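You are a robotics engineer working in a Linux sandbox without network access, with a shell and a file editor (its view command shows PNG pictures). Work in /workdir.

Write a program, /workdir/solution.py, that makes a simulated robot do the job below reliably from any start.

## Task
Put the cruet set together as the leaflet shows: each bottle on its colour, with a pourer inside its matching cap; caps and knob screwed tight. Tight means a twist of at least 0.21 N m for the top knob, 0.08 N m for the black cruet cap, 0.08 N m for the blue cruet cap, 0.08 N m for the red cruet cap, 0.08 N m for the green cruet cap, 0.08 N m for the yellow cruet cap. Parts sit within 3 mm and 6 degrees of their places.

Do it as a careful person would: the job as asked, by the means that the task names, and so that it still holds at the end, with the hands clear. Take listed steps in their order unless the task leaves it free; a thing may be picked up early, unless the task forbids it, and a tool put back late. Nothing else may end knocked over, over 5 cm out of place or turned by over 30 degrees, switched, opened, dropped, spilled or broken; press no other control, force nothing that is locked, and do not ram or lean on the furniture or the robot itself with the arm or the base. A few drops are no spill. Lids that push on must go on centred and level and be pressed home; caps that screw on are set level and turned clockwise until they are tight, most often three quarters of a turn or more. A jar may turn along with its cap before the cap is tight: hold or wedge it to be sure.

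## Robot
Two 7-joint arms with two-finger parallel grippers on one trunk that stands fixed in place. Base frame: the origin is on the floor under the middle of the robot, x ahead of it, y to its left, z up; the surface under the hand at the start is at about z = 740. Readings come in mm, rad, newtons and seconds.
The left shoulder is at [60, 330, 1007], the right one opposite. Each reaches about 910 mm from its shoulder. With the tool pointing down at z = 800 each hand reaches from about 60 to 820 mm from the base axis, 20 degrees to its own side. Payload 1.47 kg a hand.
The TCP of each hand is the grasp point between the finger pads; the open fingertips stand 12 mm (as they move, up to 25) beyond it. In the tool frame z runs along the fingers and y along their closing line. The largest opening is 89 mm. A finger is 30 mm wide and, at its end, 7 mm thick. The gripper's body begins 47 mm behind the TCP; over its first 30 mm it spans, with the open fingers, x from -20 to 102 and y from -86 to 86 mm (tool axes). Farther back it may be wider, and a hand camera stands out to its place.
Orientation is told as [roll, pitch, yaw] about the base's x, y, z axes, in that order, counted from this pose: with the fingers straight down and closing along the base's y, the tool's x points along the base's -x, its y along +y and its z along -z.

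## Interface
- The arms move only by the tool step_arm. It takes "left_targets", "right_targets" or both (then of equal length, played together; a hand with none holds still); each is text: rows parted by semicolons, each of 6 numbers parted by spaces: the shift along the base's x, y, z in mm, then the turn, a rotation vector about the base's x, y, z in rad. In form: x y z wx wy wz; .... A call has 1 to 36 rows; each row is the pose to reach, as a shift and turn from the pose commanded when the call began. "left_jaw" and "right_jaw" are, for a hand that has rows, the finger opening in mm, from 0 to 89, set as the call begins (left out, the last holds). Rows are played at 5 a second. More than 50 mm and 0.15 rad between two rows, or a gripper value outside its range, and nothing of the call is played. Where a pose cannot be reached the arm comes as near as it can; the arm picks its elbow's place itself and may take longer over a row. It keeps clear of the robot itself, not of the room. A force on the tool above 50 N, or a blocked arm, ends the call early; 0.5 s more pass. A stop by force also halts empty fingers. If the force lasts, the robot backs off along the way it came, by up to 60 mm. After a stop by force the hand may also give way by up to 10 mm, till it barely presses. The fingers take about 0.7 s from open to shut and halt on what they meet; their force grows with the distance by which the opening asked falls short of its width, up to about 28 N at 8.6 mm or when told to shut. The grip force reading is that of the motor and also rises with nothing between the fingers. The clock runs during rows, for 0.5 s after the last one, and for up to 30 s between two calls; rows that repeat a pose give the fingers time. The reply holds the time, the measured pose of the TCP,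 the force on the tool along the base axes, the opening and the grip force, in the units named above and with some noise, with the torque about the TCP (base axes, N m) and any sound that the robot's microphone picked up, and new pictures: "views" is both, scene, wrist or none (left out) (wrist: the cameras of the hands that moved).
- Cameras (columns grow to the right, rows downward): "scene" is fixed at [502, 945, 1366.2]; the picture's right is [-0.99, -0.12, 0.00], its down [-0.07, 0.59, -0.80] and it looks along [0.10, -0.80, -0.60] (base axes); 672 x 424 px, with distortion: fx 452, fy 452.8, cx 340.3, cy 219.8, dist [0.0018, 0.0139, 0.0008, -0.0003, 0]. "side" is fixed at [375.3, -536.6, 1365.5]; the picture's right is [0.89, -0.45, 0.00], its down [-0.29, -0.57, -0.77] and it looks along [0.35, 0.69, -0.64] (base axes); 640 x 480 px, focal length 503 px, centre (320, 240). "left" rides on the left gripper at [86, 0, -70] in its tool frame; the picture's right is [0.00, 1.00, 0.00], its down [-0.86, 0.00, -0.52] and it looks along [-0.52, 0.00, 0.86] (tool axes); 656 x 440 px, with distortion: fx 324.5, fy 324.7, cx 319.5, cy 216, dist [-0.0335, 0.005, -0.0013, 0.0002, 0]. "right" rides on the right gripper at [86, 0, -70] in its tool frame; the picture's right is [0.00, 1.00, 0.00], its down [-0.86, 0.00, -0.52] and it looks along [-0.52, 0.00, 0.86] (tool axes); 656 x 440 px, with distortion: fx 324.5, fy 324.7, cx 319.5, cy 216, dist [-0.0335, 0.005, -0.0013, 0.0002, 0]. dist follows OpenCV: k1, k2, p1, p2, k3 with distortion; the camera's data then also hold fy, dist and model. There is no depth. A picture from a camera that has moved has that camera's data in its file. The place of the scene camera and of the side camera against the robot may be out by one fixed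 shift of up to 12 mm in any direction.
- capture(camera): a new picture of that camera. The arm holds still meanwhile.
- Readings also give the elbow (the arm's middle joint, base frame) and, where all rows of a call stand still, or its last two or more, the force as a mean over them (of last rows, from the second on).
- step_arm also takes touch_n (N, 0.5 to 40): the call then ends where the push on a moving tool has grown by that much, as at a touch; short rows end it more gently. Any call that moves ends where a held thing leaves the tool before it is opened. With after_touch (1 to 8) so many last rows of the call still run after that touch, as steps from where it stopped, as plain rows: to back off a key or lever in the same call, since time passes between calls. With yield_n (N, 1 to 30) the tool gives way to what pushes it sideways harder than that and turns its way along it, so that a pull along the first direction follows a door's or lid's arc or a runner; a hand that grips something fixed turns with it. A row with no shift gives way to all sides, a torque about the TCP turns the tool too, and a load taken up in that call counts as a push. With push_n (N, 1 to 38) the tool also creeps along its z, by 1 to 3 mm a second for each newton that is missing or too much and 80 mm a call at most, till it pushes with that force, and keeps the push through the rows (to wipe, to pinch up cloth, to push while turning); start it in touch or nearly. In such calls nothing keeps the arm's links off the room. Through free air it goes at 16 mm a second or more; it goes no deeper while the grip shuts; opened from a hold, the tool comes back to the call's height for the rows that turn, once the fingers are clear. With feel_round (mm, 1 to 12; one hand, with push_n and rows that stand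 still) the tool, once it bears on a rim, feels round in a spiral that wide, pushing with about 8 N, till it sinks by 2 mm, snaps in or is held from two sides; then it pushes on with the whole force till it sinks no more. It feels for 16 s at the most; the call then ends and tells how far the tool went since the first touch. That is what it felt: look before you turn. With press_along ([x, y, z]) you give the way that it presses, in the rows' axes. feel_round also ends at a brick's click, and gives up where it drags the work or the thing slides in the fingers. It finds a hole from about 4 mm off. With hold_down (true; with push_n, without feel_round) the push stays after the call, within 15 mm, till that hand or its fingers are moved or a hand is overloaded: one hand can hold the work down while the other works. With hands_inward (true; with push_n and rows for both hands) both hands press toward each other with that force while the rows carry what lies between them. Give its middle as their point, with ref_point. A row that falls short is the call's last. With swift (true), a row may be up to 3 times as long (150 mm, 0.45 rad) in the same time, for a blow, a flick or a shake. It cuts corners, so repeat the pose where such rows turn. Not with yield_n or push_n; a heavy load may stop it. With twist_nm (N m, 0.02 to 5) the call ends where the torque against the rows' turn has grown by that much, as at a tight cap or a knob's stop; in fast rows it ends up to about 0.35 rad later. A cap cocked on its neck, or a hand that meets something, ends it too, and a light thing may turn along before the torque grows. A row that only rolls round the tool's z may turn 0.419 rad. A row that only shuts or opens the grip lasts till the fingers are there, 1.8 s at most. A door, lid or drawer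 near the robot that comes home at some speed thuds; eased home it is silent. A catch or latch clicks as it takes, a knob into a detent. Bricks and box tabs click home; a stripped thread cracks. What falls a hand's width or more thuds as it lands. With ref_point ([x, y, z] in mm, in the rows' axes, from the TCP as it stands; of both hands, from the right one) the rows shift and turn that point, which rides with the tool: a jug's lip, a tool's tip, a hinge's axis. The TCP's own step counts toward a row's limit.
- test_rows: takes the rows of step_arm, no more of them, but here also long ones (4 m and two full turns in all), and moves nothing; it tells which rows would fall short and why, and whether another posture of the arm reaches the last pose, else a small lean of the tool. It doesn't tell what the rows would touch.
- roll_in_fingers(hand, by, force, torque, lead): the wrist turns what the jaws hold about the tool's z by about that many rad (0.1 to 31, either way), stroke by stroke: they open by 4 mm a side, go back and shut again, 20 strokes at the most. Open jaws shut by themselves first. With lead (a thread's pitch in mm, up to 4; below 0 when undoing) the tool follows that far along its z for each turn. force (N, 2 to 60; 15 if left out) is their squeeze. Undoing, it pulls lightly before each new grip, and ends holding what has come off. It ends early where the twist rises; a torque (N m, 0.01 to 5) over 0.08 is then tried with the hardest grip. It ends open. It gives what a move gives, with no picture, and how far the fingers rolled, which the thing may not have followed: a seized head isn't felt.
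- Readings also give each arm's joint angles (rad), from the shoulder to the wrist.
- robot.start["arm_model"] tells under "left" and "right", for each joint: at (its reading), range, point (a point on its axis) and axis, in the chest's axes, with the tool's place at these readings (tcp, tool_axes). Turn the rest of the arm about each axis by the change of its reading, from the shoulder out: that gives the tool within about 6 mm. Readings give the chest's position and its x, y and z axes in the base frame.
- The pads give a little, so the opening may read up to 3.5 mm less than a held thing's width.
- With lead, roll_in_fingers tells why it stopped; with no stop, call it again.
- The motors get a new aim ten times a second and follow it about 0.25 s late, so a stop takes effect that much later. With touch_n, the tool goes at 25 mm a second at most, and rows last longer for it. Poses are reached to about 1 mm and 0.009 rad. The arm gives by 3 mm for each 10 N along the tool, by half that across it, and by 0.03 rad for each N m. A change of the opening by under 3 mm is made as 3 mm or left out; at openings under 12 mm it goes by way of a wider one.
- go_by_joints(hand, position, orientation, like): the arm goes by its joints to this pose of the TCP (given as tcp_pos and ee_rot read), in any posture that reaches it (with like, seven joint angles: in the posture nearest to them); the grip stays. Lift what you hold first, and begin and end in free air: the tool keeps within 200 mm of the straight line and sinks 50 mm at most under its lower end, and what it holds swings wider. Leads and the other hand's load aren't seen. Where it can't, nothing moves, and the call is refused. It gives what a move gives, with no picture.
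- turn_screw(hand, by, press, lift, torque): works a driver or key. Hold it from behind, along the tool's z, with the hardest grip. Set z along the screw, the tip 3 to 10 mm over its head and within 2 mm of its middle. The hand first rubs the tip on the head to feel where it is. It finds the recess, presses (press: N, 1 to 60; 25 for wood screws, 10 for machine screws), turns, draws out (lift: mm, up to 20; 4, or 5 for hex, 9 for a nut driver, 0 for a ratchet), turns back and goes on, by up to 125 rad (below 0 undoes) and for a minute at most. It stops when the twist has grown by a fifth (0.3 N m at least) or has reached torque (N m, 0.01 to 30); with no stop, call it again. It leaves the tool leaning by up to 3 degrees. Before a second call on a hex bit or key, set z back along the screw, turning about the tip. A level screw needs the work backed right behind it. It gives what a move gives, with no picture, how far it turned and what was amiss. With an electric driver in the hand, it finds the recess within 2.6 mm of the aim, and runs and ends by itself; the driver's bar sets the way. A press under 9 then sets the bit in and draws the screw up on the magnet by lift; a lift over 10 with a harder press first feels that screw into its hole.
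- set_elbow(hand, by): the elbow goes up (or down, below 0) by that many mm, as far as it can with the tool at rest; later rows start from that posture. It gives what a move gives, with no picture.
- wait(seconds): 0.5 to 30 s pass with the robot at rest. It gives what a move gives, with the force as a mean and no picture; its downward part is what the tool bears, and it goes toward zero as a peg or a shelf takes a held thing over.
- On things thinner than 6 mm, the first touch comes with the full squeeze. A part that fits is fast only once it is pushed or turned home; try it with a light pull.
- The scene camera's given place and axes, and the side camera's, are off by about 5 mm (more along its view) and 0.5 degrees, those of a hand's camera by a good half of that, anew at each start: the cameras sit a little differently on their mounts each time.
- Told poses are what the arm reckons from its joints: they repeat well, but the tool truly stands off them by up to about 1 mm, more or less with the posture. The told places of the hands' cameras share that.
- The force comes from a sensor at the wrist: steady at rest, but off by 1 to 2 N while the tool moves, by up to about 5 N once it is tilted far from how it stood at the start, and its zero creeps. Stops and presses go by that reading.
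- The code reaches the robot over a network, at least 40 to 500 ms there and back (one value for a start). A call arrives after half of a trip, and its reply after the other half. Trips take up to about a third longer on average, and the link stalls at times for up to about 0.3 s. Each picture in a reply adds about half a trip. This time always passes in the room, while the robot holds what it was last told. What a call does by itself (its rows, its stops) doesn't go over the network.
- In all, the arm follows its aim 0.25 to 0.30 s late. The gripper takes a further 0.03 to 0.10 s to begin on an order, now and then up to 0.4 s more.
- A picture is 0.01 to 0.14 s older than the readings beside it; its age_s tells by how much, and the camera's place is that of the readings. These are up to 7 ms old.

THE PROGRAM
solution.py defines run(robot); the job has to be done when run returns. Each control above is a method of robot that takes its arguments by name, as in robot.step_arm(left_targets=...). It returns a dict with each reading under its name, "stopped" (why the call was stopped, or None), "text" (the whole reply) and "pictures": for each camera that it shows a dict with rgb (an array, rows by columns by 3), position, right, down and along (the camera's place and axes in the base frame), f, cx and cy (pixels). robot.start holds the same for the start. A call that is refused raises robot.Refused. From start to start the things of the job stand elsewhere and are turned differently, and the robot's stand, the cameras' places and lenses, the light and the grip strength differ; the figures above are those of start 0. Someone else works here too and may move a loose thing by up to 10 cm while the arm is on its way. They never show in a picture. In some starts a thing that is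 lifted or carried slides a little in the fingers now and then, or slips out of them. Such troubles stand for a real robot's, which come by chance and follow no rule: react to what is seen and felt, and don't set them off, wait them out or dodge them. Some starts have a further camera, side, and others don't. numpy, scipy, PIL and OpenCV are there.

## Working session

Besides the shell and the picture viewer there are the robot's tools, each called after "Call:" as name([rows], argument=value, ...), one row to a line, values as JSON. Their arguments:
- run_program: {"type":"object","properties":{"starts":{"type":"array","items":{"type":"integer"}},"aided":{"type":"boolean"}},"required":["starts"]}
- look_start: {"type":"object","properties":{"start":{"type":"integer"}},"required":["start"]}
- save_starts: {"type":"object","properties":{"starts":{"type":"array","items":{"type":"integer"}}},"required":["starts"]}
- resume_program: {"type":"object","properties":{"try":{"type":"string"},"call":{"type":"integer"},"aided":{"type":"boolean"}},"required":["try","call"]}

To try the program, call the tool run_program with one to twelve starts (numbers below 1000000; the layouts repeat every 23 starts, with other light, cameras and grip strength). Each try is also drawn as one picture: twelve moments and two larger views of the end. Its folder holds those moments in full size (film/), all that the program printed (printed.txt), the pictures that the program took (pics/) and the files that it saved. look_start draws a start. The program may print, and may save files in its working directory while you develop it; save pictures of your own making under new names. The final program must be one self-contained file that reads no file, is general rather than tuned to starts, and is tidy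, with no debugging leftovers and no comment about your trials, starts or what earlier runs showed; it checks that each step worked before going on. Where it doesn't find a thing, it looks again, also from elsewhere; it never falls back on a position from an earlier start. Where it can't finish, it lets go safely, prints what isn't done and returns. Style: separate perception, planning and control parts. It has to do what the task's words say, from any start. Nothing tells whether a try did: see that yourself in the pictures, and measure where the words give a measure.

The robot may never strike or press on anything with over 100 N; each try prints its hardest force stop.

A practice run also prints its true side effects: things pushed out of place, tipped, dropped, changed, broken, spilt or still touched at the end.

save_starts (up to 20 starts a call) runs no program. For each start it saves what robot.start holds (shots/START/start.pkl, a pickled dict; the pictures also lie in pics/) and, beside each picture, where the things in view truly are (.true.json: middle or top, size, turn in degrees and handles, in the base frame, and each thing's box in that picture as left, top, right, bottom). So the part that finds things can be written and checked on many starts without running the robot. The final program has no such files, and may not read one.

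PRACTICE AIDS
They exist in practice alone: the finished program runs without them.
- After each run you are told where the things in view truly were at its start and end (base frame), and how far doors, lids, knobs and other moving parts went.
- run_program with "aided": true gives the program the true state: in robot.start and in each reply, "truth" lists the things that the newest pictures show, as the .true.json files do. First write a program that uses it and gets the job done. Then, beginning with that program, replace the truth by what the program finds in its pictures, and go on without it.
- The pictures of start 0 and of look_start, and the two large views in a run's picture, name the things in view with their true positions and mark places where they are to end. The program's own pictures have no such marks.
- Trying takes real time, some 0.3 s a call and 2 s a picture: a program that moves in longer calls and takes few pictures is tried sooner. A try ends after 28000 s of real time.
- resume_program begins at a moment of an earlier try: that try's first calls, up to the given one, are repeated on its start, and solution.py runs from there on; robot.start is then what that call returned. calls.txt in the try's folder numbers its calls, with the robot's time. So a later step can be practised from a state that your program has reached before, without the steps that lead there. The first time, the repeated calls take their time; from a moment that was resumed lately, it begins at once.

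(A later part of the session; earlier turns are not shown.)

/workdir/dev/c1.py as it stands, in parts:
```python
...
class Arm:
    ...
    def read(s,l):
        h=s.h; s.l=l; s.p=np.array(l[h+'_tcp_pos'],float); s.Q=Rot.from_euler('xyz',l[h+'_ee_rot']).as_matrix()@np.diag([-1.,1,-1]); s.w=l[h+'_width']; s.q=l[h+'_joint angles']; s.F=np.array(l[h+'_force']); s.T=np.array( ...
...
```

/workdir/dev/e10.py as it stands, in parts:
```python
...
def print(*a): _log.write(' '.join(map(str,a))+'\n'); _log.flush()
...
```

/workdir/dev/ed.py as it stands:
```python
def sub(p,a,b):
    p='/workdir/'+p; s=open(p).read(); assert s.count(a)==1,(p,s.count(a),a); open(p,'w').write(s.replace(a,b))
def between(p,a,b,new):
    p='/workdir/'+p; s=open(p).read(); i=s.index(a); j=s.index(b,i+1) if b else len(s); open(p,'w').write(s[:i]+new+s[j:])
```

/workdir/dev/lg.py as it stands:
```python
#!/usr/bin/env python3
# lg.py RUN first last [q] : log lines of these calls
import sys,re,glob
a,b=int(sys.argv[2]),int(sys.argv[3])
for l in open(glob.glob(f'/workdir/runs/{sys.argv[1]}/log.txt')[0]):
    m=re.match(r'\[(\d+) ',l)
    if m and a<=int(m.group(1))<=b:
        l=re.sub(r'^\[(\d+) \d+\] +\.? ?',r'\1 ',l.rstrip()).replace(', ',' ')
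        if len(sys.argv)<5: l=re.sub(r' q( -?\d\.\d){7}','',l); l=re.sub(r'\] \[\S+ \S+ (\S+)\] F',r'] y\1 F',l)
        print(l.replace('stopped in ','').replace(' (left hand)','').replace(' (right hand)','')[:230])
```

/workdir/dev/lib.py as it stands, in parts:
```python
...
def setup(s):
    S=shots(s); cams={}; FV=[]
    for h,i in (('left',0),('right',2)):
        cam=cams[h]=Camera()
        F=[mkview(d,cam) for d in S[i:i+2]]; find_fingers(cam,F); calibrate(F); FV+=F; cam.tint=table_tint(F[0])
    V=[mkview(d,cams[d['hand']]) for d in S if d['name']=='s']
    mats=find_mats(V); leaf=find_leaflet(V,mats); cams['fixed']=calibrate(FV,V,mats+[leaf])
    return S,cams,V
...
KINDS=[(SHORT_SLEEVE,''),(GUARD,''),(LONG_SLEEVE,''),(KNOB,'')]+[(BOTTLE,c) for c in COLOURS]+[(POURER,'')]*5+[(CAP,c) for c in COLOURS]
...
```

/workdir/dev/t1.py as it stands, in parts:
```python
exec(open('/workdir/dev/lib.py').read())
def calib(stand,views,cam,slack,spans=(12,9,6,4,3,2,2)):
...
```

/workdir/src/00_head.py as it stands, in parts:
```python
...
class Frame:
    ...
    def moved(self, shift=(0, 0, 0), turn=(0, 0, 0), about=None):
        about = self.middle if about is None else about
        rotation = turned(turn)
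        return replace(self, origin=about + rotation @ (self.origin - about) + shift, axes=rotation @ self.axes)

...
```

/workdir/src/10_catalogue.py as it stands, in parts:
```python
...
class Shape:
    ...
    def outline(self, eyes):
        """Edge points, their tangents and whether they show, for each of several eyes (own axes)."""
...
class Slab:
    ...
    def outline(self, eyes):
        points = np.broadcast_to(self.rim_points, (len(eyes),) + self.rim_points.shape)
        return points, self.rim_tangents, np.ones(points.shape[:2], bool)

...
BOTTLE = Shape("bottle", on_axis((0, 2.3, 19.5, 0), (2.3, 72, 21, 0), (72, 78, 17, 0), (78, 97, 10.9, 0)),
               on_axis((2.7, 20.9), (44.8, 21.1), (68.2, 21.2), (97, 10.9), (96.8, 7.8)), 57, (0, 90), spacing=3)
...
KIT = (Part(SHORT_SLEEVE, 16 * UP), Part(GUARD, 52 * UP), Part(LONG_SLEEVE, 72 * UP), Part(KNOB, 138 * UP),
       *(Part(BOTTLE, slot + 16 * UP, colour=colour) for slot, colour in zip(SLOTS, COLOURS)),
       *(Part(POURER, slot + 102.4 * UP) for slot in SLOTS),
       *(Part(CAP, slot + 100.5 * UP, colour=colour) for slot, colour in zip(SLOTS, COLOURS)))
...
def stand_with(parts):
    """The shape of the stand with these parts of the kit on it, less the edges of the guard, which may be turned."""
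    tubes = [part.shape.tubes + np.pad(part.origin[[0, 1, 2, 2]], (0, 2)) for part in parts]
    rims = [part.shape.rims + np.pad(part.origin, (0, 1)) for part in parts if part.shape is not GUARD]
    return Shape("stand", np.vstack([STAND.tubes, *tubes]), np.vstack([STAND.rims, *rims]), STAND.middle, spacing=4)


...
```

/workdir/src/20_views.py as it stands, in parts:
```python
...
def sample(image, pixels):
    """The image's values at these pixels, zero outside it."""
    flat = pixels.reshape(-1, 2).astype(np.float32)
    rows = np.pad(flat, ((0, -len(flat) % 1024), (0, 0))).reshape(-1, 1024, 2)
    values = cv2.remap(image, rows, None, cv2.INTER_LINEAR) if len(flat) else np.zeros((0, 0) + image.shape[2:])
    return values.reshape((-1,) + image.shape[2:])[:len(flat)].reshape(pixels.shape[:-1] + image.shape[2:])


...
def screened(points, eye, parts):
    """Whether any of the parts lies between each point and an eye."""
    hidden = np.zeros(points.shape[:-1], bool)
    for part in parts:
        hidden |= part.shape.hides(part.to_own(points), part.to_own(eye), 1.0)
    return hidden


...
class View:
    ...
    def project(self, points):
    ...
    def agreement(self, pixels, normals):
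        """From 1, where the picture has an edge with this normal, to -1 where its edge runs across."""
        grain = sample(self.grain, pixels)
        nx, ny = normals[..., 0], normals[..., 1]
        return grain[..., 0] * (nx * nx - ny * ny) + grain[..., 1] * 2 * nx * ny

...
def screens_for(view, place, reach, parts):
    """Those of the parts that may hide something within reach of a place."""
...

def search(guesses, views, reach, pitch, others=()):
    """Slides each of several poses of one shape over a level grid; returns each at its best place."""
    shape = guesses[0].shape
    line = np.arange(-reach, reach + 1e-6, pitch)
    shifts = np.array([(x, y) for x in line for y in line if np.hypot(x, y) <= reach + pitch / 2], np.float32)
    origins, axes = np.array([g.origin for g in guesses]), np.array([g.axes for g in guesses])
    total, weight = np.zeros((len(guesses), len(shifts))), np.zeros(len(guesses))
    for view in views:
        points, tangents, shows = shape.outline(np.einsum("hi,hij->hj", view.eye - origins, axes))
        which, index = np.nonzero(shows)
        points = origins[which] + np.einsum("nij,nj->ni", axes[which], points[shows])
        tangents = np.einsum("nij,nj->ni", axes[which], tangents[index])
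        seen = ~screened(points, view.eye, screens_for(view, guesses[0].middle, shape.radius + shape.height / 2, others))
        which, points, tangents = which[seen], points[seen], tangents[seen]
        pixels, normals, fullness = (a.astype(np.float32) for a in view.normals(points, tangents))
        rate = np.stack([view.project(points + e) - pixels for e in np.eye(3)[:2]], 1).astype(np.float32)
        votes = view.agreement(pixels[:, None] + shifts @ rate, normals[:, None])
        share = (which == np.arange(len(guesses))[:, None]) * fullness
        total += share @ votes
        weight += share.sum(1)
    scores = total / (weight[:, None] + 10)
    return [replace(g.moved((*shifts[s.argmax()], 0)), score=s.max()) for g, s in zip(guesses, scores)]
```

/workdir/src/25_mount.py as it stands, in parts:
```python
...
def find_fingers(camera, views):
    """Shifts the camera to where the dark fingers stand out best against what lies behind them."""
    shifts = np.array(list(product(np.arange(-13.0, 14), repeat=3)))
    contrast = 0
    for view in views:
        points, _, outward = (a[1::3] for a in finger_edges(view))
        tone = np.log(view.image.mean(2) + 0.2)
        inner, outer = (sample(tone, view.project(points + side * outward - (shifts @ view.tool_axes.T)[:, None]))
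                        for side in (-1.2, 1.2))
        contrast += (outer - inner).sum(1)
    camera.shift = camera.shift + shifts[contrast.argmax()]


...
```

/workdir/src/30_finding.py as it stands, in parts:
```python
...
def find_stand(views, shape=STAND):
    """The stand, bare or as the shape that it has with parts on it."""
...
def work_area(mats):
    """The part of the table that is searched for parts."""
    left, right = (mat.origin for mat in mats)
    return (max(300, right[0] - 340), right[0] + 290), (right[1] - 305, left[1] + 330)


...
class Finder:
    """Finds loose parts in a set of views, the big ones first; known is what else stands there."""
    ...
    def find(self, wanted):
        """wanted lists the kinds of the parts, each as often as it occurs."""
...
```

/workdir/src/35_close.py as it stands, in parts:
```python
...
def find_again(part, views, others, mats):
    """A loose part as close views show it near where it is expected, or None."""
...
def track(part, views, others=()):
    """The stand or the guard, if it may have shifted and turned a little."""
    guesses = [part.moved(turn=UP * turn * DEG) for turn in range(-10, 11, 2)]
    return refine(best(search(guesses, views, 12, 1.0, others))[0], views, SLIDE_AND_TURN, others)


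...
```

```bash
cd /workdir && free -m; nproc; cat /sys/fs/cgroup/memory.max /sys/fs/cgroup/memory.peak 2>/dev/null; ulimit -a | grep -E "mem|cpu"; ls -la runs/023_start47 runs/023_start50; df -h /workdir | tail -1; du -sh runs data shots; ls runs/*/views.pkl; for s in 46 48 49 53 54 55 56 57; do ls -l --time-style=full-iso runs/023_start$s/state37.pkl | cut -d' ' -f7; done; export OMP_NUM_THREADS=1 OPENBLAS_NUM_THREADS=1; cat > dev/t21.py <<'E'
import resource,tracemalloc
exec(open('/workdir/dev/lib.py').read())
cv2.setNumThreads(1)
def m(n): print(n,'rss',resource.getrusage(0).ru_maxrss>>10,'now/peak',[x>>20 for x in tracemalloc.get_traced_memory()],'%.1f'%time.process_time()); tracemalloc.reset_peak()
tracemalloc.start(); m('import')
S,cams,V=setup(24); m('setup')
*mats,leaf=cams['fixed']; st=find_stand(V); m('stand')
F=Finder(V,[st,leaf],mats,work_area(mats)).find(KINDS); m('finder')
st=find_stand(V,stand_with(KIT)); m('full stand')
track(st,V[:1]); m('track')
p=next(f for f in F if f.shape is BOTTLE); find_again(p,V[:3],[],mats); m('again')
E
python3 dev/t21.py
```

```text
               total        used        free      shared  buff/cache   available
Mem:            3984         343        3336          13         528        3641
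Swap:              0           0           0
2
max locked memory           (kbytes, -l) 8192
max memory size             (kbytes, -m) unlimited
cpu time                   (seconds, -t) unlimited
virtual memory              (kbytes, -v) unlimited
runs/023_start47:
total 7144
drwxr-xr-x  2 agent agent    4096 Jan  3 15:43 .
drwxr-xr-x 58 agent agent    4096 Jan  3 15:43 ..
-rw-r--r--  1 agent agent     683 Jan  1  1970 calls.txt
-rw-r--r--  1 agent agent 1183329 Jan  1  1970 film.png
-rw-r--r--  1 agent agent    3456 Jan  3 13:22 log.txt
-rw-r--r--  1 agent agent       0 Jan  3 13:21 printed.txt
-rw-r--r--  1 agent agent  114876 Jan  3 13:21 solution.py
-rw-r--r--  1 agent agent 5995122 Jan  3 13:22 views.pkl

runs/023_start50:
total 5952
drwxr-xr-x  2 agent agent    4096 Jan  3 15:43 .
drwxr-xr-x 58 agent agent    4096 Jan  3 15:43 ..
-rw-r--r--  1 agent agent     682 Jan  1  1970 calls.txt
-rw-r--r--  1 agent agent 1071245 Jan  1  1970 film.png
-rw-r--r--  1 agent agent    3465 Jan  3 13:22 log.txt
-rw-r--r--  1 agent agent       0 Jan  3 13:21 printed.txt
-rw-r--r--  1 agent agent  114876 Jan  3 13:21 solution.py
-rw-r--r--  1 agent agent 4883884 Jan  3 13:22 views.pkl
/dev/vda        252G  2.2G   79G   3% /
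509M	runs
252M	data
59M	shots
runs/018_start5/views.pkl
runs/019_start5/views.pkl
runs/019_start7/views.pkl
runs/020_start5/views.pkl
runs/023_start47/views.pkl
runs/023_start50/views.pkl
runs/023_start51/views.pkl
runs/023_start52/views.pkl
13:23:39.575643324
13:23:48.232496728
13:24:07.914565184
13:23:46.149676912
13:23:58.321724706
13:24:07.619775682
13:23:42.910437525
13:24:07.698565176
import rss 82 now/peak [0, 0] 0.4
setup rss 778 now/peak [96, 674] 8.3
stand rss 778 now/peak [96, 166] 11.7
finder rss 778 now/peak [96, 261] 41.7
full stand rss 895 now/peak [96, 720] 59.5
track rss 895 now/peak [96, 279] 59.9
again rss 895 now/peak [96, 557] 60.4
```

```bash
cd /workdir && cat > tmp/e.py <<'E'
exec(open('/workdir/dev/ed.py').read())
between('src/20_views.py','def search(',None,'''def search(guesses, views, reach, pitch, others=()):
    """Slides each of several poses of one shape over a level grid; returns each at its best place."""
    line = np.arange(-reach, reach + 1e-6, pitch)
    shifts = np.array([(x, y) for x in line for y in line if np.hypot(x, y) <= reach + pitch / 2], np.float32)
    shape = guesses[0].shape
    batch = max(1, 100000 // (len(shape.rim_points) * (len(shifts) + 8 * len(shape.hulls))))
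    scores = np.vstack([shift_scores(guesses[i:i + batch], views, shifts, others) for i in range(0, len(guesses), batch)])
    return [replace(guess.moved((*shifts[s.argmax()], 0)), score=s.max()) for guess, s in zip(guesses, scores)]


def shift_scores(guesses, views, shifts, others):
    """The edge score of each of several poses of one shape at each of several level shifts."""
    shape = guesses[0].shape
    origins, axes = np.array([guess.origin for guess in guesses]), np.array([guess.axes for guess in guesses])
    total, weight = np.zeros((len(guesses), len(shifts))), np.zeros(len(guesses))
    for view in views:
        points, tangents, shows = shape.outline(np.einsum("hi,hij->hj", view.eye - origins, axes))
        which, index = np.nonzero(shows)
        points = origins[which] + np.einsum("nij,nj->ni", axes[which], points[shows])
        tangents = np.einsum("nij,nj->ni", axes[which], tangents[index])
        seen = ~screened(points, view.eye, screens_for(view, guesses[0].middle, shape.radius + shape.height / 2, others))
        which, points, tangents = which[seen], points[seen], tangents[seen]
        pixels, normals, fullness = (a.astype(np.float32) for a in view.normals(points, tangents))
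        rate = np.stack([view.project(points + e) - pixels for e in np.eye(3)[:2]], 1).astype(np.float32)
        votes = view.agreement(pixels[:, None] + shifts @ rate, normals[:, None])
        share = ((which == np.arange(len(guesses))[:, None]) * fullness).astype(np.float32)
        total += share @ votes
        weight += share.sum(1)
    return total / (weight[:, None] + 10)


''')
sub('src/25_mount.py','''        inner, outer = (sample(tone, view.project(points + side * outward - (shifts @ view.tool_axes.T)[:, None]))
                        for side in (-1.2, 1.2))
        contrast += (outer - inner).sum(1)''','''        for point, out in zip(points, outward):
            inner, outer = (sample(tone, view.project(point + side * out - shifts @ view.tool_axes.T)) for side in (-1.2, 1.2))
            contrast += outer - inner''')
E
python3 tmp/e.py; export OMP_NUM_THREADS=1 OPENBLAS_NUM_THREADS=1; sed -i 's/^tracemalloc.start(); /"t" in sys.argv and tracemalloc.start(); /' dev/t21.py; python3 dev/t21.py t & python3 dev/t21.py > tmp/o; wait; cat tmp/o
```

```text
import rss 81 now/peak [0, 0] 0.3
setup rss 229 now/peak [96, 138] 7.7
stand rss 259 now/peak [96, 153] 12.1
finder rss 304 now/peak [96, 193] 51.6
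full stand rss 304 now/peak [96, 153] 68.3
track rss 304 now/peak [96, 113] 68.6
again rss 304 now/peak [96, 111] 69.0
import rss 81 now/peak [0, 0] 0.3
setup rss 227 now/peak [0, 0] 5.9
stand rss 250 now/peak [0, 0] 8.7
finder rss 298 now/peak [0, 0] 27.1
full stand rss 298 now/peak [0, 0] 42.5
track rss 298 now/peak [0, 0] 42.8
again rss 298 now/peak [0, 0] 43.1
```

```bash
cd /workdir && dev/lg.py 023_start53 1084 1090 | cut -c1-200; echo; dev/lg.py 023_start55 363 371 | cut -c1-200;  echo; dev/lg.py 023_start57 808 820 q | cut -c1-260; grep -m1 "out of reach" runs/023_start57/log.txt | cut -c150-; echo; dev/lg.py 023_start46 84 102 | grep -v "view" | cut -c1-170
```

```text
1084 l 4 jaw=89 [367.8 214.7 944.8] y2.786 F [0.0 0.1 -0.8] T [-0.02 0.0 0.0] w 88.8
1085 view 181
1085 STAND stand(401.1,202.7,740.0 t0 h-156.7 s0.65) stand(401.1,202.8,740.0 t0 h-156.5 s0.69)
1085 AHEAD 0.008632527084148467
1086 l 14  [330.3 520.9 970.0] y-2.527 F [-0.5 0.3 -1.0] T [-0.05 -0.08 0.0] w 88.8
1087 r 31 jaw=60 [413.4 61.2 944.1] y-1.407 F [-0.5 -1.9 0.8] T [-0.1 -0.05 -0.07] w 60.4
1088 r 9 touch_n=4 [414.0 61.0 818.0] y-1.424 F [-0.2 -1.9 1.4] T [-0.2 -0.04 -0.03] w 60.4
1089 r 7 touch_n=4 [413.7 92.7 817.5] y-1.356 F [-0.3 -2.1 1.1] T [-0.16 -0.05 -0.04] w 60.4 ['the right forearm leant on something up to 43 N' 'hardest press of base trunk or arm so far: 39 N' 'stops
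1089 PRINT Setback on trying to tighten the red cap: the right hand met something
1090 r 30  [330.0 -520.4 969.7] y2.529 F [-0.4 1.0 -0.1] T [-0.15 -0.08 0.04] w 60.4 ['the right forearm leant on something up to 5 N' 'hardest press of base trunk or arm so far: 39 N' 'stops so far: 

363 l 1  [470.2 163.8 897.4] y2.457 F [-1.0 -0.2 -1.4] T [0.0 -0.15 0.02] w 0.0
363 PROUD 0.5000019257252006
363 ==== FIT green bottle
364 l 18  [330.2 520.1 969.7] y-2.531 F [-1.0 -0.6 -1.8] T [0.06 -0.15 0.02] w 0.0
365 test every row is in reach
366 r 23 jaw=89 [757.2 -60.3 944.7] y-2.882 F [0.0 0.6 0.6] T [-0.07 0.04 -0.01] w 88.7
367 r 3 touch_n=4 [757.4 -60.6 883.8] y-2.883 F [0.2 0.7 0.3] T [-0.08 0.05 -0.01] w 88.7
368 view 74
369 r 3 jaw=89 [742.7 -6.9 884.4] y-2.883 F [0.1 1.0 0.4] T [-0.11 0.04 -0.03] w 88.7
370 view 75
370 INSPECT green bottle(810.1,-45.7,740.2 t1 h-0.2 s0.45) -> None
370 TRUTH green banded cruet [803.0 -45.0 798.0] -24.0 0 [750.0 847.0]
370 PRINT Setback on trying to fit the green bottle: the green bottle is not where it was
371 l 1 jaw=8 [330.3 520.0 969.7] y-2.533 F [-1.0 -0.4 -1.9] T [0.03 -0.15 0.03] w 7.9

808 l 7  [376.4 129.6 945.3] [-0.002 0.0 2.627] F [0.4 0.2 -1.0] T [-0.06 0.06 -0.03] w 88.4 q 1.8 -0.7 -1.1 2.4 -0.7 1.2 0.6
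809 l 1 jaw=0 [376.2 129.7 945.2] [-0.002 0.0 2.627] F [0.5 0.2 -1.0] T [-0.06 0.08 -0.03] w 0.0 q 1.8 -0.7 -1.1 2.4 -0.7 1.2 0.6
810 l 1 touch_n=4 [376.2 129.7 911.6] [-0.002 0.0 2.627] F [0.5 0.3 -0.9] T [-0.08 0.08 -0.03] w 0.0 q 1.8 -0.7 -1.2 2.4 -0.7 1.1 0.6
811 l 15 touch_n=2.5 [375.7 129.6 897.5] [-0.002 0.0 2.627] F [0.7 0.3 -0.5] T [-0.08 0.11 -0.03] w 0.0 q 1.9 -0.7 -1.2 2.4 -0.7 1.1 0.6 ['row 13: TOUCH']
812 l 1  [375.6 129.7 917.8] [0.0 0.002 2.627] F [0.7 0.2 -0.9] T [-0.07 0.1 -0.03] w 0.0 q 1.8 -0.7 -1.1 2.4 -0.7 1.2 0.6
812 PROUD -0.09999807445342412
812 ==== FIT red cap
813 l 18  [330.0 520.3 970.1] [-0.002 0.001 -2.526] F [0.5 -0.2 -1.1] T [-0.01 0.08 -0.04] w 0.0 q 0.8 -1.1 -1.0 2.4 -0.9 1.6 0.8
814 test every row is in reach
815 l 22 jaw=89 [490.5 -68.7 944.5] [0.001 0.002 -3.131] F [0.9 0.0 -0.8] T [-0.04 0.13 -0.04] w 88.7 q 3.1 -0.7 -2.0 1.5 -0.7 1.3 1.2
816 l 4 touch_n=4 [489.4 -68.5 850.3] [0.002 0.002 -3.14] F [0.7 0.3 -0.8] T [-0.08 0.11 -0.02] w 88.7 q 3.1 -0.9 -2.0 1.7 -0.8 1.2 1.2
817 view 142
818 l 7 jaw=89 [498.0 -97.2 849.6] [0.005 0.0 2.485] F [0.9 0.3 -0.7] T [-0.06 0.14 -0.03] w 88.7 q 3.1 -1.4 -1.6 1.5 -1.4 1.6 0.7 ['left hand out of reach approached as far as the arm can: row 6 (row 6: joint 1 at its end (1 is a
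818 PRINT Setback on trying to fit the red cap: left arm: a pose is out of reach
819 l 28  [498.6 -96.3 863.7] [0.004 0.0 2.485] F [0.4 -0.3 -0.1] T [0.01 0.08 -0.04] w 88.7 q 3.1 -1.3 -1.6 1.5 -1.3 1.6 0.7 ['left hand out of reach approached as far as the arm can: row 1 (row 1: joint 1 at its end (1 is at the
819 PRINT Setback on trying to fit the red cap: left arm: a pose is out of reach
820 l 28  [499.2 -95.3 875.9] [0.004 0.0 2.485] F [0.6 0.0 -0.8] T [-0.04 0.1 -0.04] w 88.7 q 3.1 -1.2 -1.6 1.4 -1.2 1.6 0.7 ['left hand out of reach approached as far as the arm can: row 1 (row 1: joint 1 at its end (1 is at the 
820 PRINT Setback on trying to fit the red cap: left arm: a pose is out of reach
9 0.5 ['left hand out of reach, approached as far as the arm can: row 1']

84 INHAND 0.0 short sleeve(418.9,210.5,888.1 t0 h-42.8 s0.79)
84 TRUTH short sleeve [420.0 209.0 906.0] -163.0 3 [888.0 925.0]
84 STAND stand(419.2,210.8,740.0 t0 h-15.9 s0.93) stand(419.2,210.8,740.0 t0 h-15.9 s0.93)
85 l 3 feel_round=4 push_n=6 [420.0 210.3 856.1] y2.78 F [-0.2 0.4 0.4] T [-0.05 -0.02 0.0] w 17.0 ['the left tool went since the first touch: [-0.6 0.4 -58.5]']
86 l 8 touch_n=2.5 [419.9 210.1 847.5] y2.78 F [0.2 0.3 0.3] T [-0.04 0.03 -0.01] w 17.0
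87 INHAND 0.0 short sleeve(418.7,211.5,800.0 t1 h-43.2 s0.79)
87 TRUTH short sleeve [419.0 210.0 818.0] -164.0 1 [800.0 837.0]
87 STAND stand(419.4,210.7,740.0 t0 h-15.9 s0.93) stand(419.4,210.7,740.0 t0 h-15.9 s0.93)
88 l 1 jaw=25 [420.0 210.2 847.6] y2.78 F [0.1 0.3 0.2] T [-0.04 0.02 0.0] w 25.2
89 l 1  [420.0 210.0 852.8] y2.78 F [-0.2 0.0 0.4] T [0.01 -0.02 -0.01] w 25.2
90 l 3 jaw=89 [385.6 222.4 864.7] y2.82 F [0.2 0.5 0.5] T [-0.08 0.03 -0.01] w 88.8
91 STAND stand(419.2,210.4,740.0 t0 h-15.9 s0.92) stand(419.2,210.4,740.0 t0 h-15.9 s0.91)
91 CHECK short sleeve [ 0.4 -0.1  0.8] 0.47
91 TRUTH short sleeve [419.0 210.0 774.0] -169.0 0 [756.0 792.0]
91 ==== FIT guard
92 test every row is in reach
93 l 1  [385.4 222.5 881.4] y2.82 F [-0.2 0.2 0.8] T [-0.03 -0.02 0.0] w 88.8
94 l 12 jaw=89 [628.4 415.7 881.4] y1.702 F [-0.2 0.3 0.7] T [-0.05 -0.03 -0.01] w 88.8
95 l 3 touch_n=4 [627.5 415.3 824.8] y1.703 F [-0.1 0.2 0.4] T [-0.03 0.0 0.0] w 88.8
97 l 13 jaw=89 [674.3 411.1 824.6] y-3.01 F [0.1 0.1 0.3] T [-0.01 0.02 -0.01] w 88.8
98 INSPECT guard(684.0,412.2,750.9 t0 h39.0 s0.86) -> guard(684.2,413.0,750.9 t0 h39.0 s0.84)
98 TRUTH ring guard [678.0 412.0 760.0] -87.0 0 [750.0 770.0]
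99 test every row is in reach
99 GRASP left 7.3 36 [684.2 412.9 784.7   0.1   0.   -0. ] final
100 l 11 jaw=36 [684.4 413.4 779.6] y-3.012 F [-6.6 -0.7 12.1] T [-0.07 0.21 -0.01] w 36.3
101 l 6 touch_n=4 [684.4 413.4 779.7] y-3.012 F [-0.3 0.3 1.6] T [-0.04 0.0 -0.03] w 35.9 ['row 1: TOUCH']
101 PRINT Setback on trying to fit the guard: the left hand met something
102 l 23  [329.3 520.6 969.4] y-2.534 F [0.1 -0.2 0.4] T [0.02 0.01 -0.01] w 35.9
```

```bash
cd /workdir; ls; wc -l src/*; ls dev; ls runs | tail -20; free -m; nproc
```

```text
__pycache__
data
dev
pics
runs
shots
solution.py
src
start0
tmp
   126 src/00_head.py
   261 src/10_catalogue.py
   259 src/20_views.py
    68 src/25_mount.py
   260 src/30_finding.py
    75 src/35_close.py
   322 src/40_planning.py
    86 src/45_plan2.py
   121 src/50_arm.py
   139 src/55_skills.py
   494 src/60_job.py
  2211 total
base.py
base2.py
c1.py
crops.py
e1.py
e10.py
e2.py
e3.py
e4.py
e5.py
e6.py
e7.py
e8.py
e9.py
ed.py
faults.py
geo.py
lg.py
lib.py
mk.sh
mont.py
pk.py
pp.py
res.sh
sh.py
sm.py
t1.py
t10.py
t11.py
t12.py
t13.py
t14.py
t15.py
t16.py
t17.py
t18.py
t19.py
t2.py
t20.py
t21.py
t3.py
t4.py
t5.py
t6.py
t7.py
t8.py
t9.py
tail.py
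x1.py
x2.py
x3.py
020_start7
021_start1
022_start0
022_start1
022_start2
022_start3
022_start5
022_start8
023_start46
023_start47
023_start48
023_start49
023_start50
023_start51
023_start52
023_start53
023_start54
023_start55
023_start56
023_start57
               total        used        free      shared  buff/cache   available
Mem:            3984         326        3538          13         339        3658
Swap:              0           0           0
2
```

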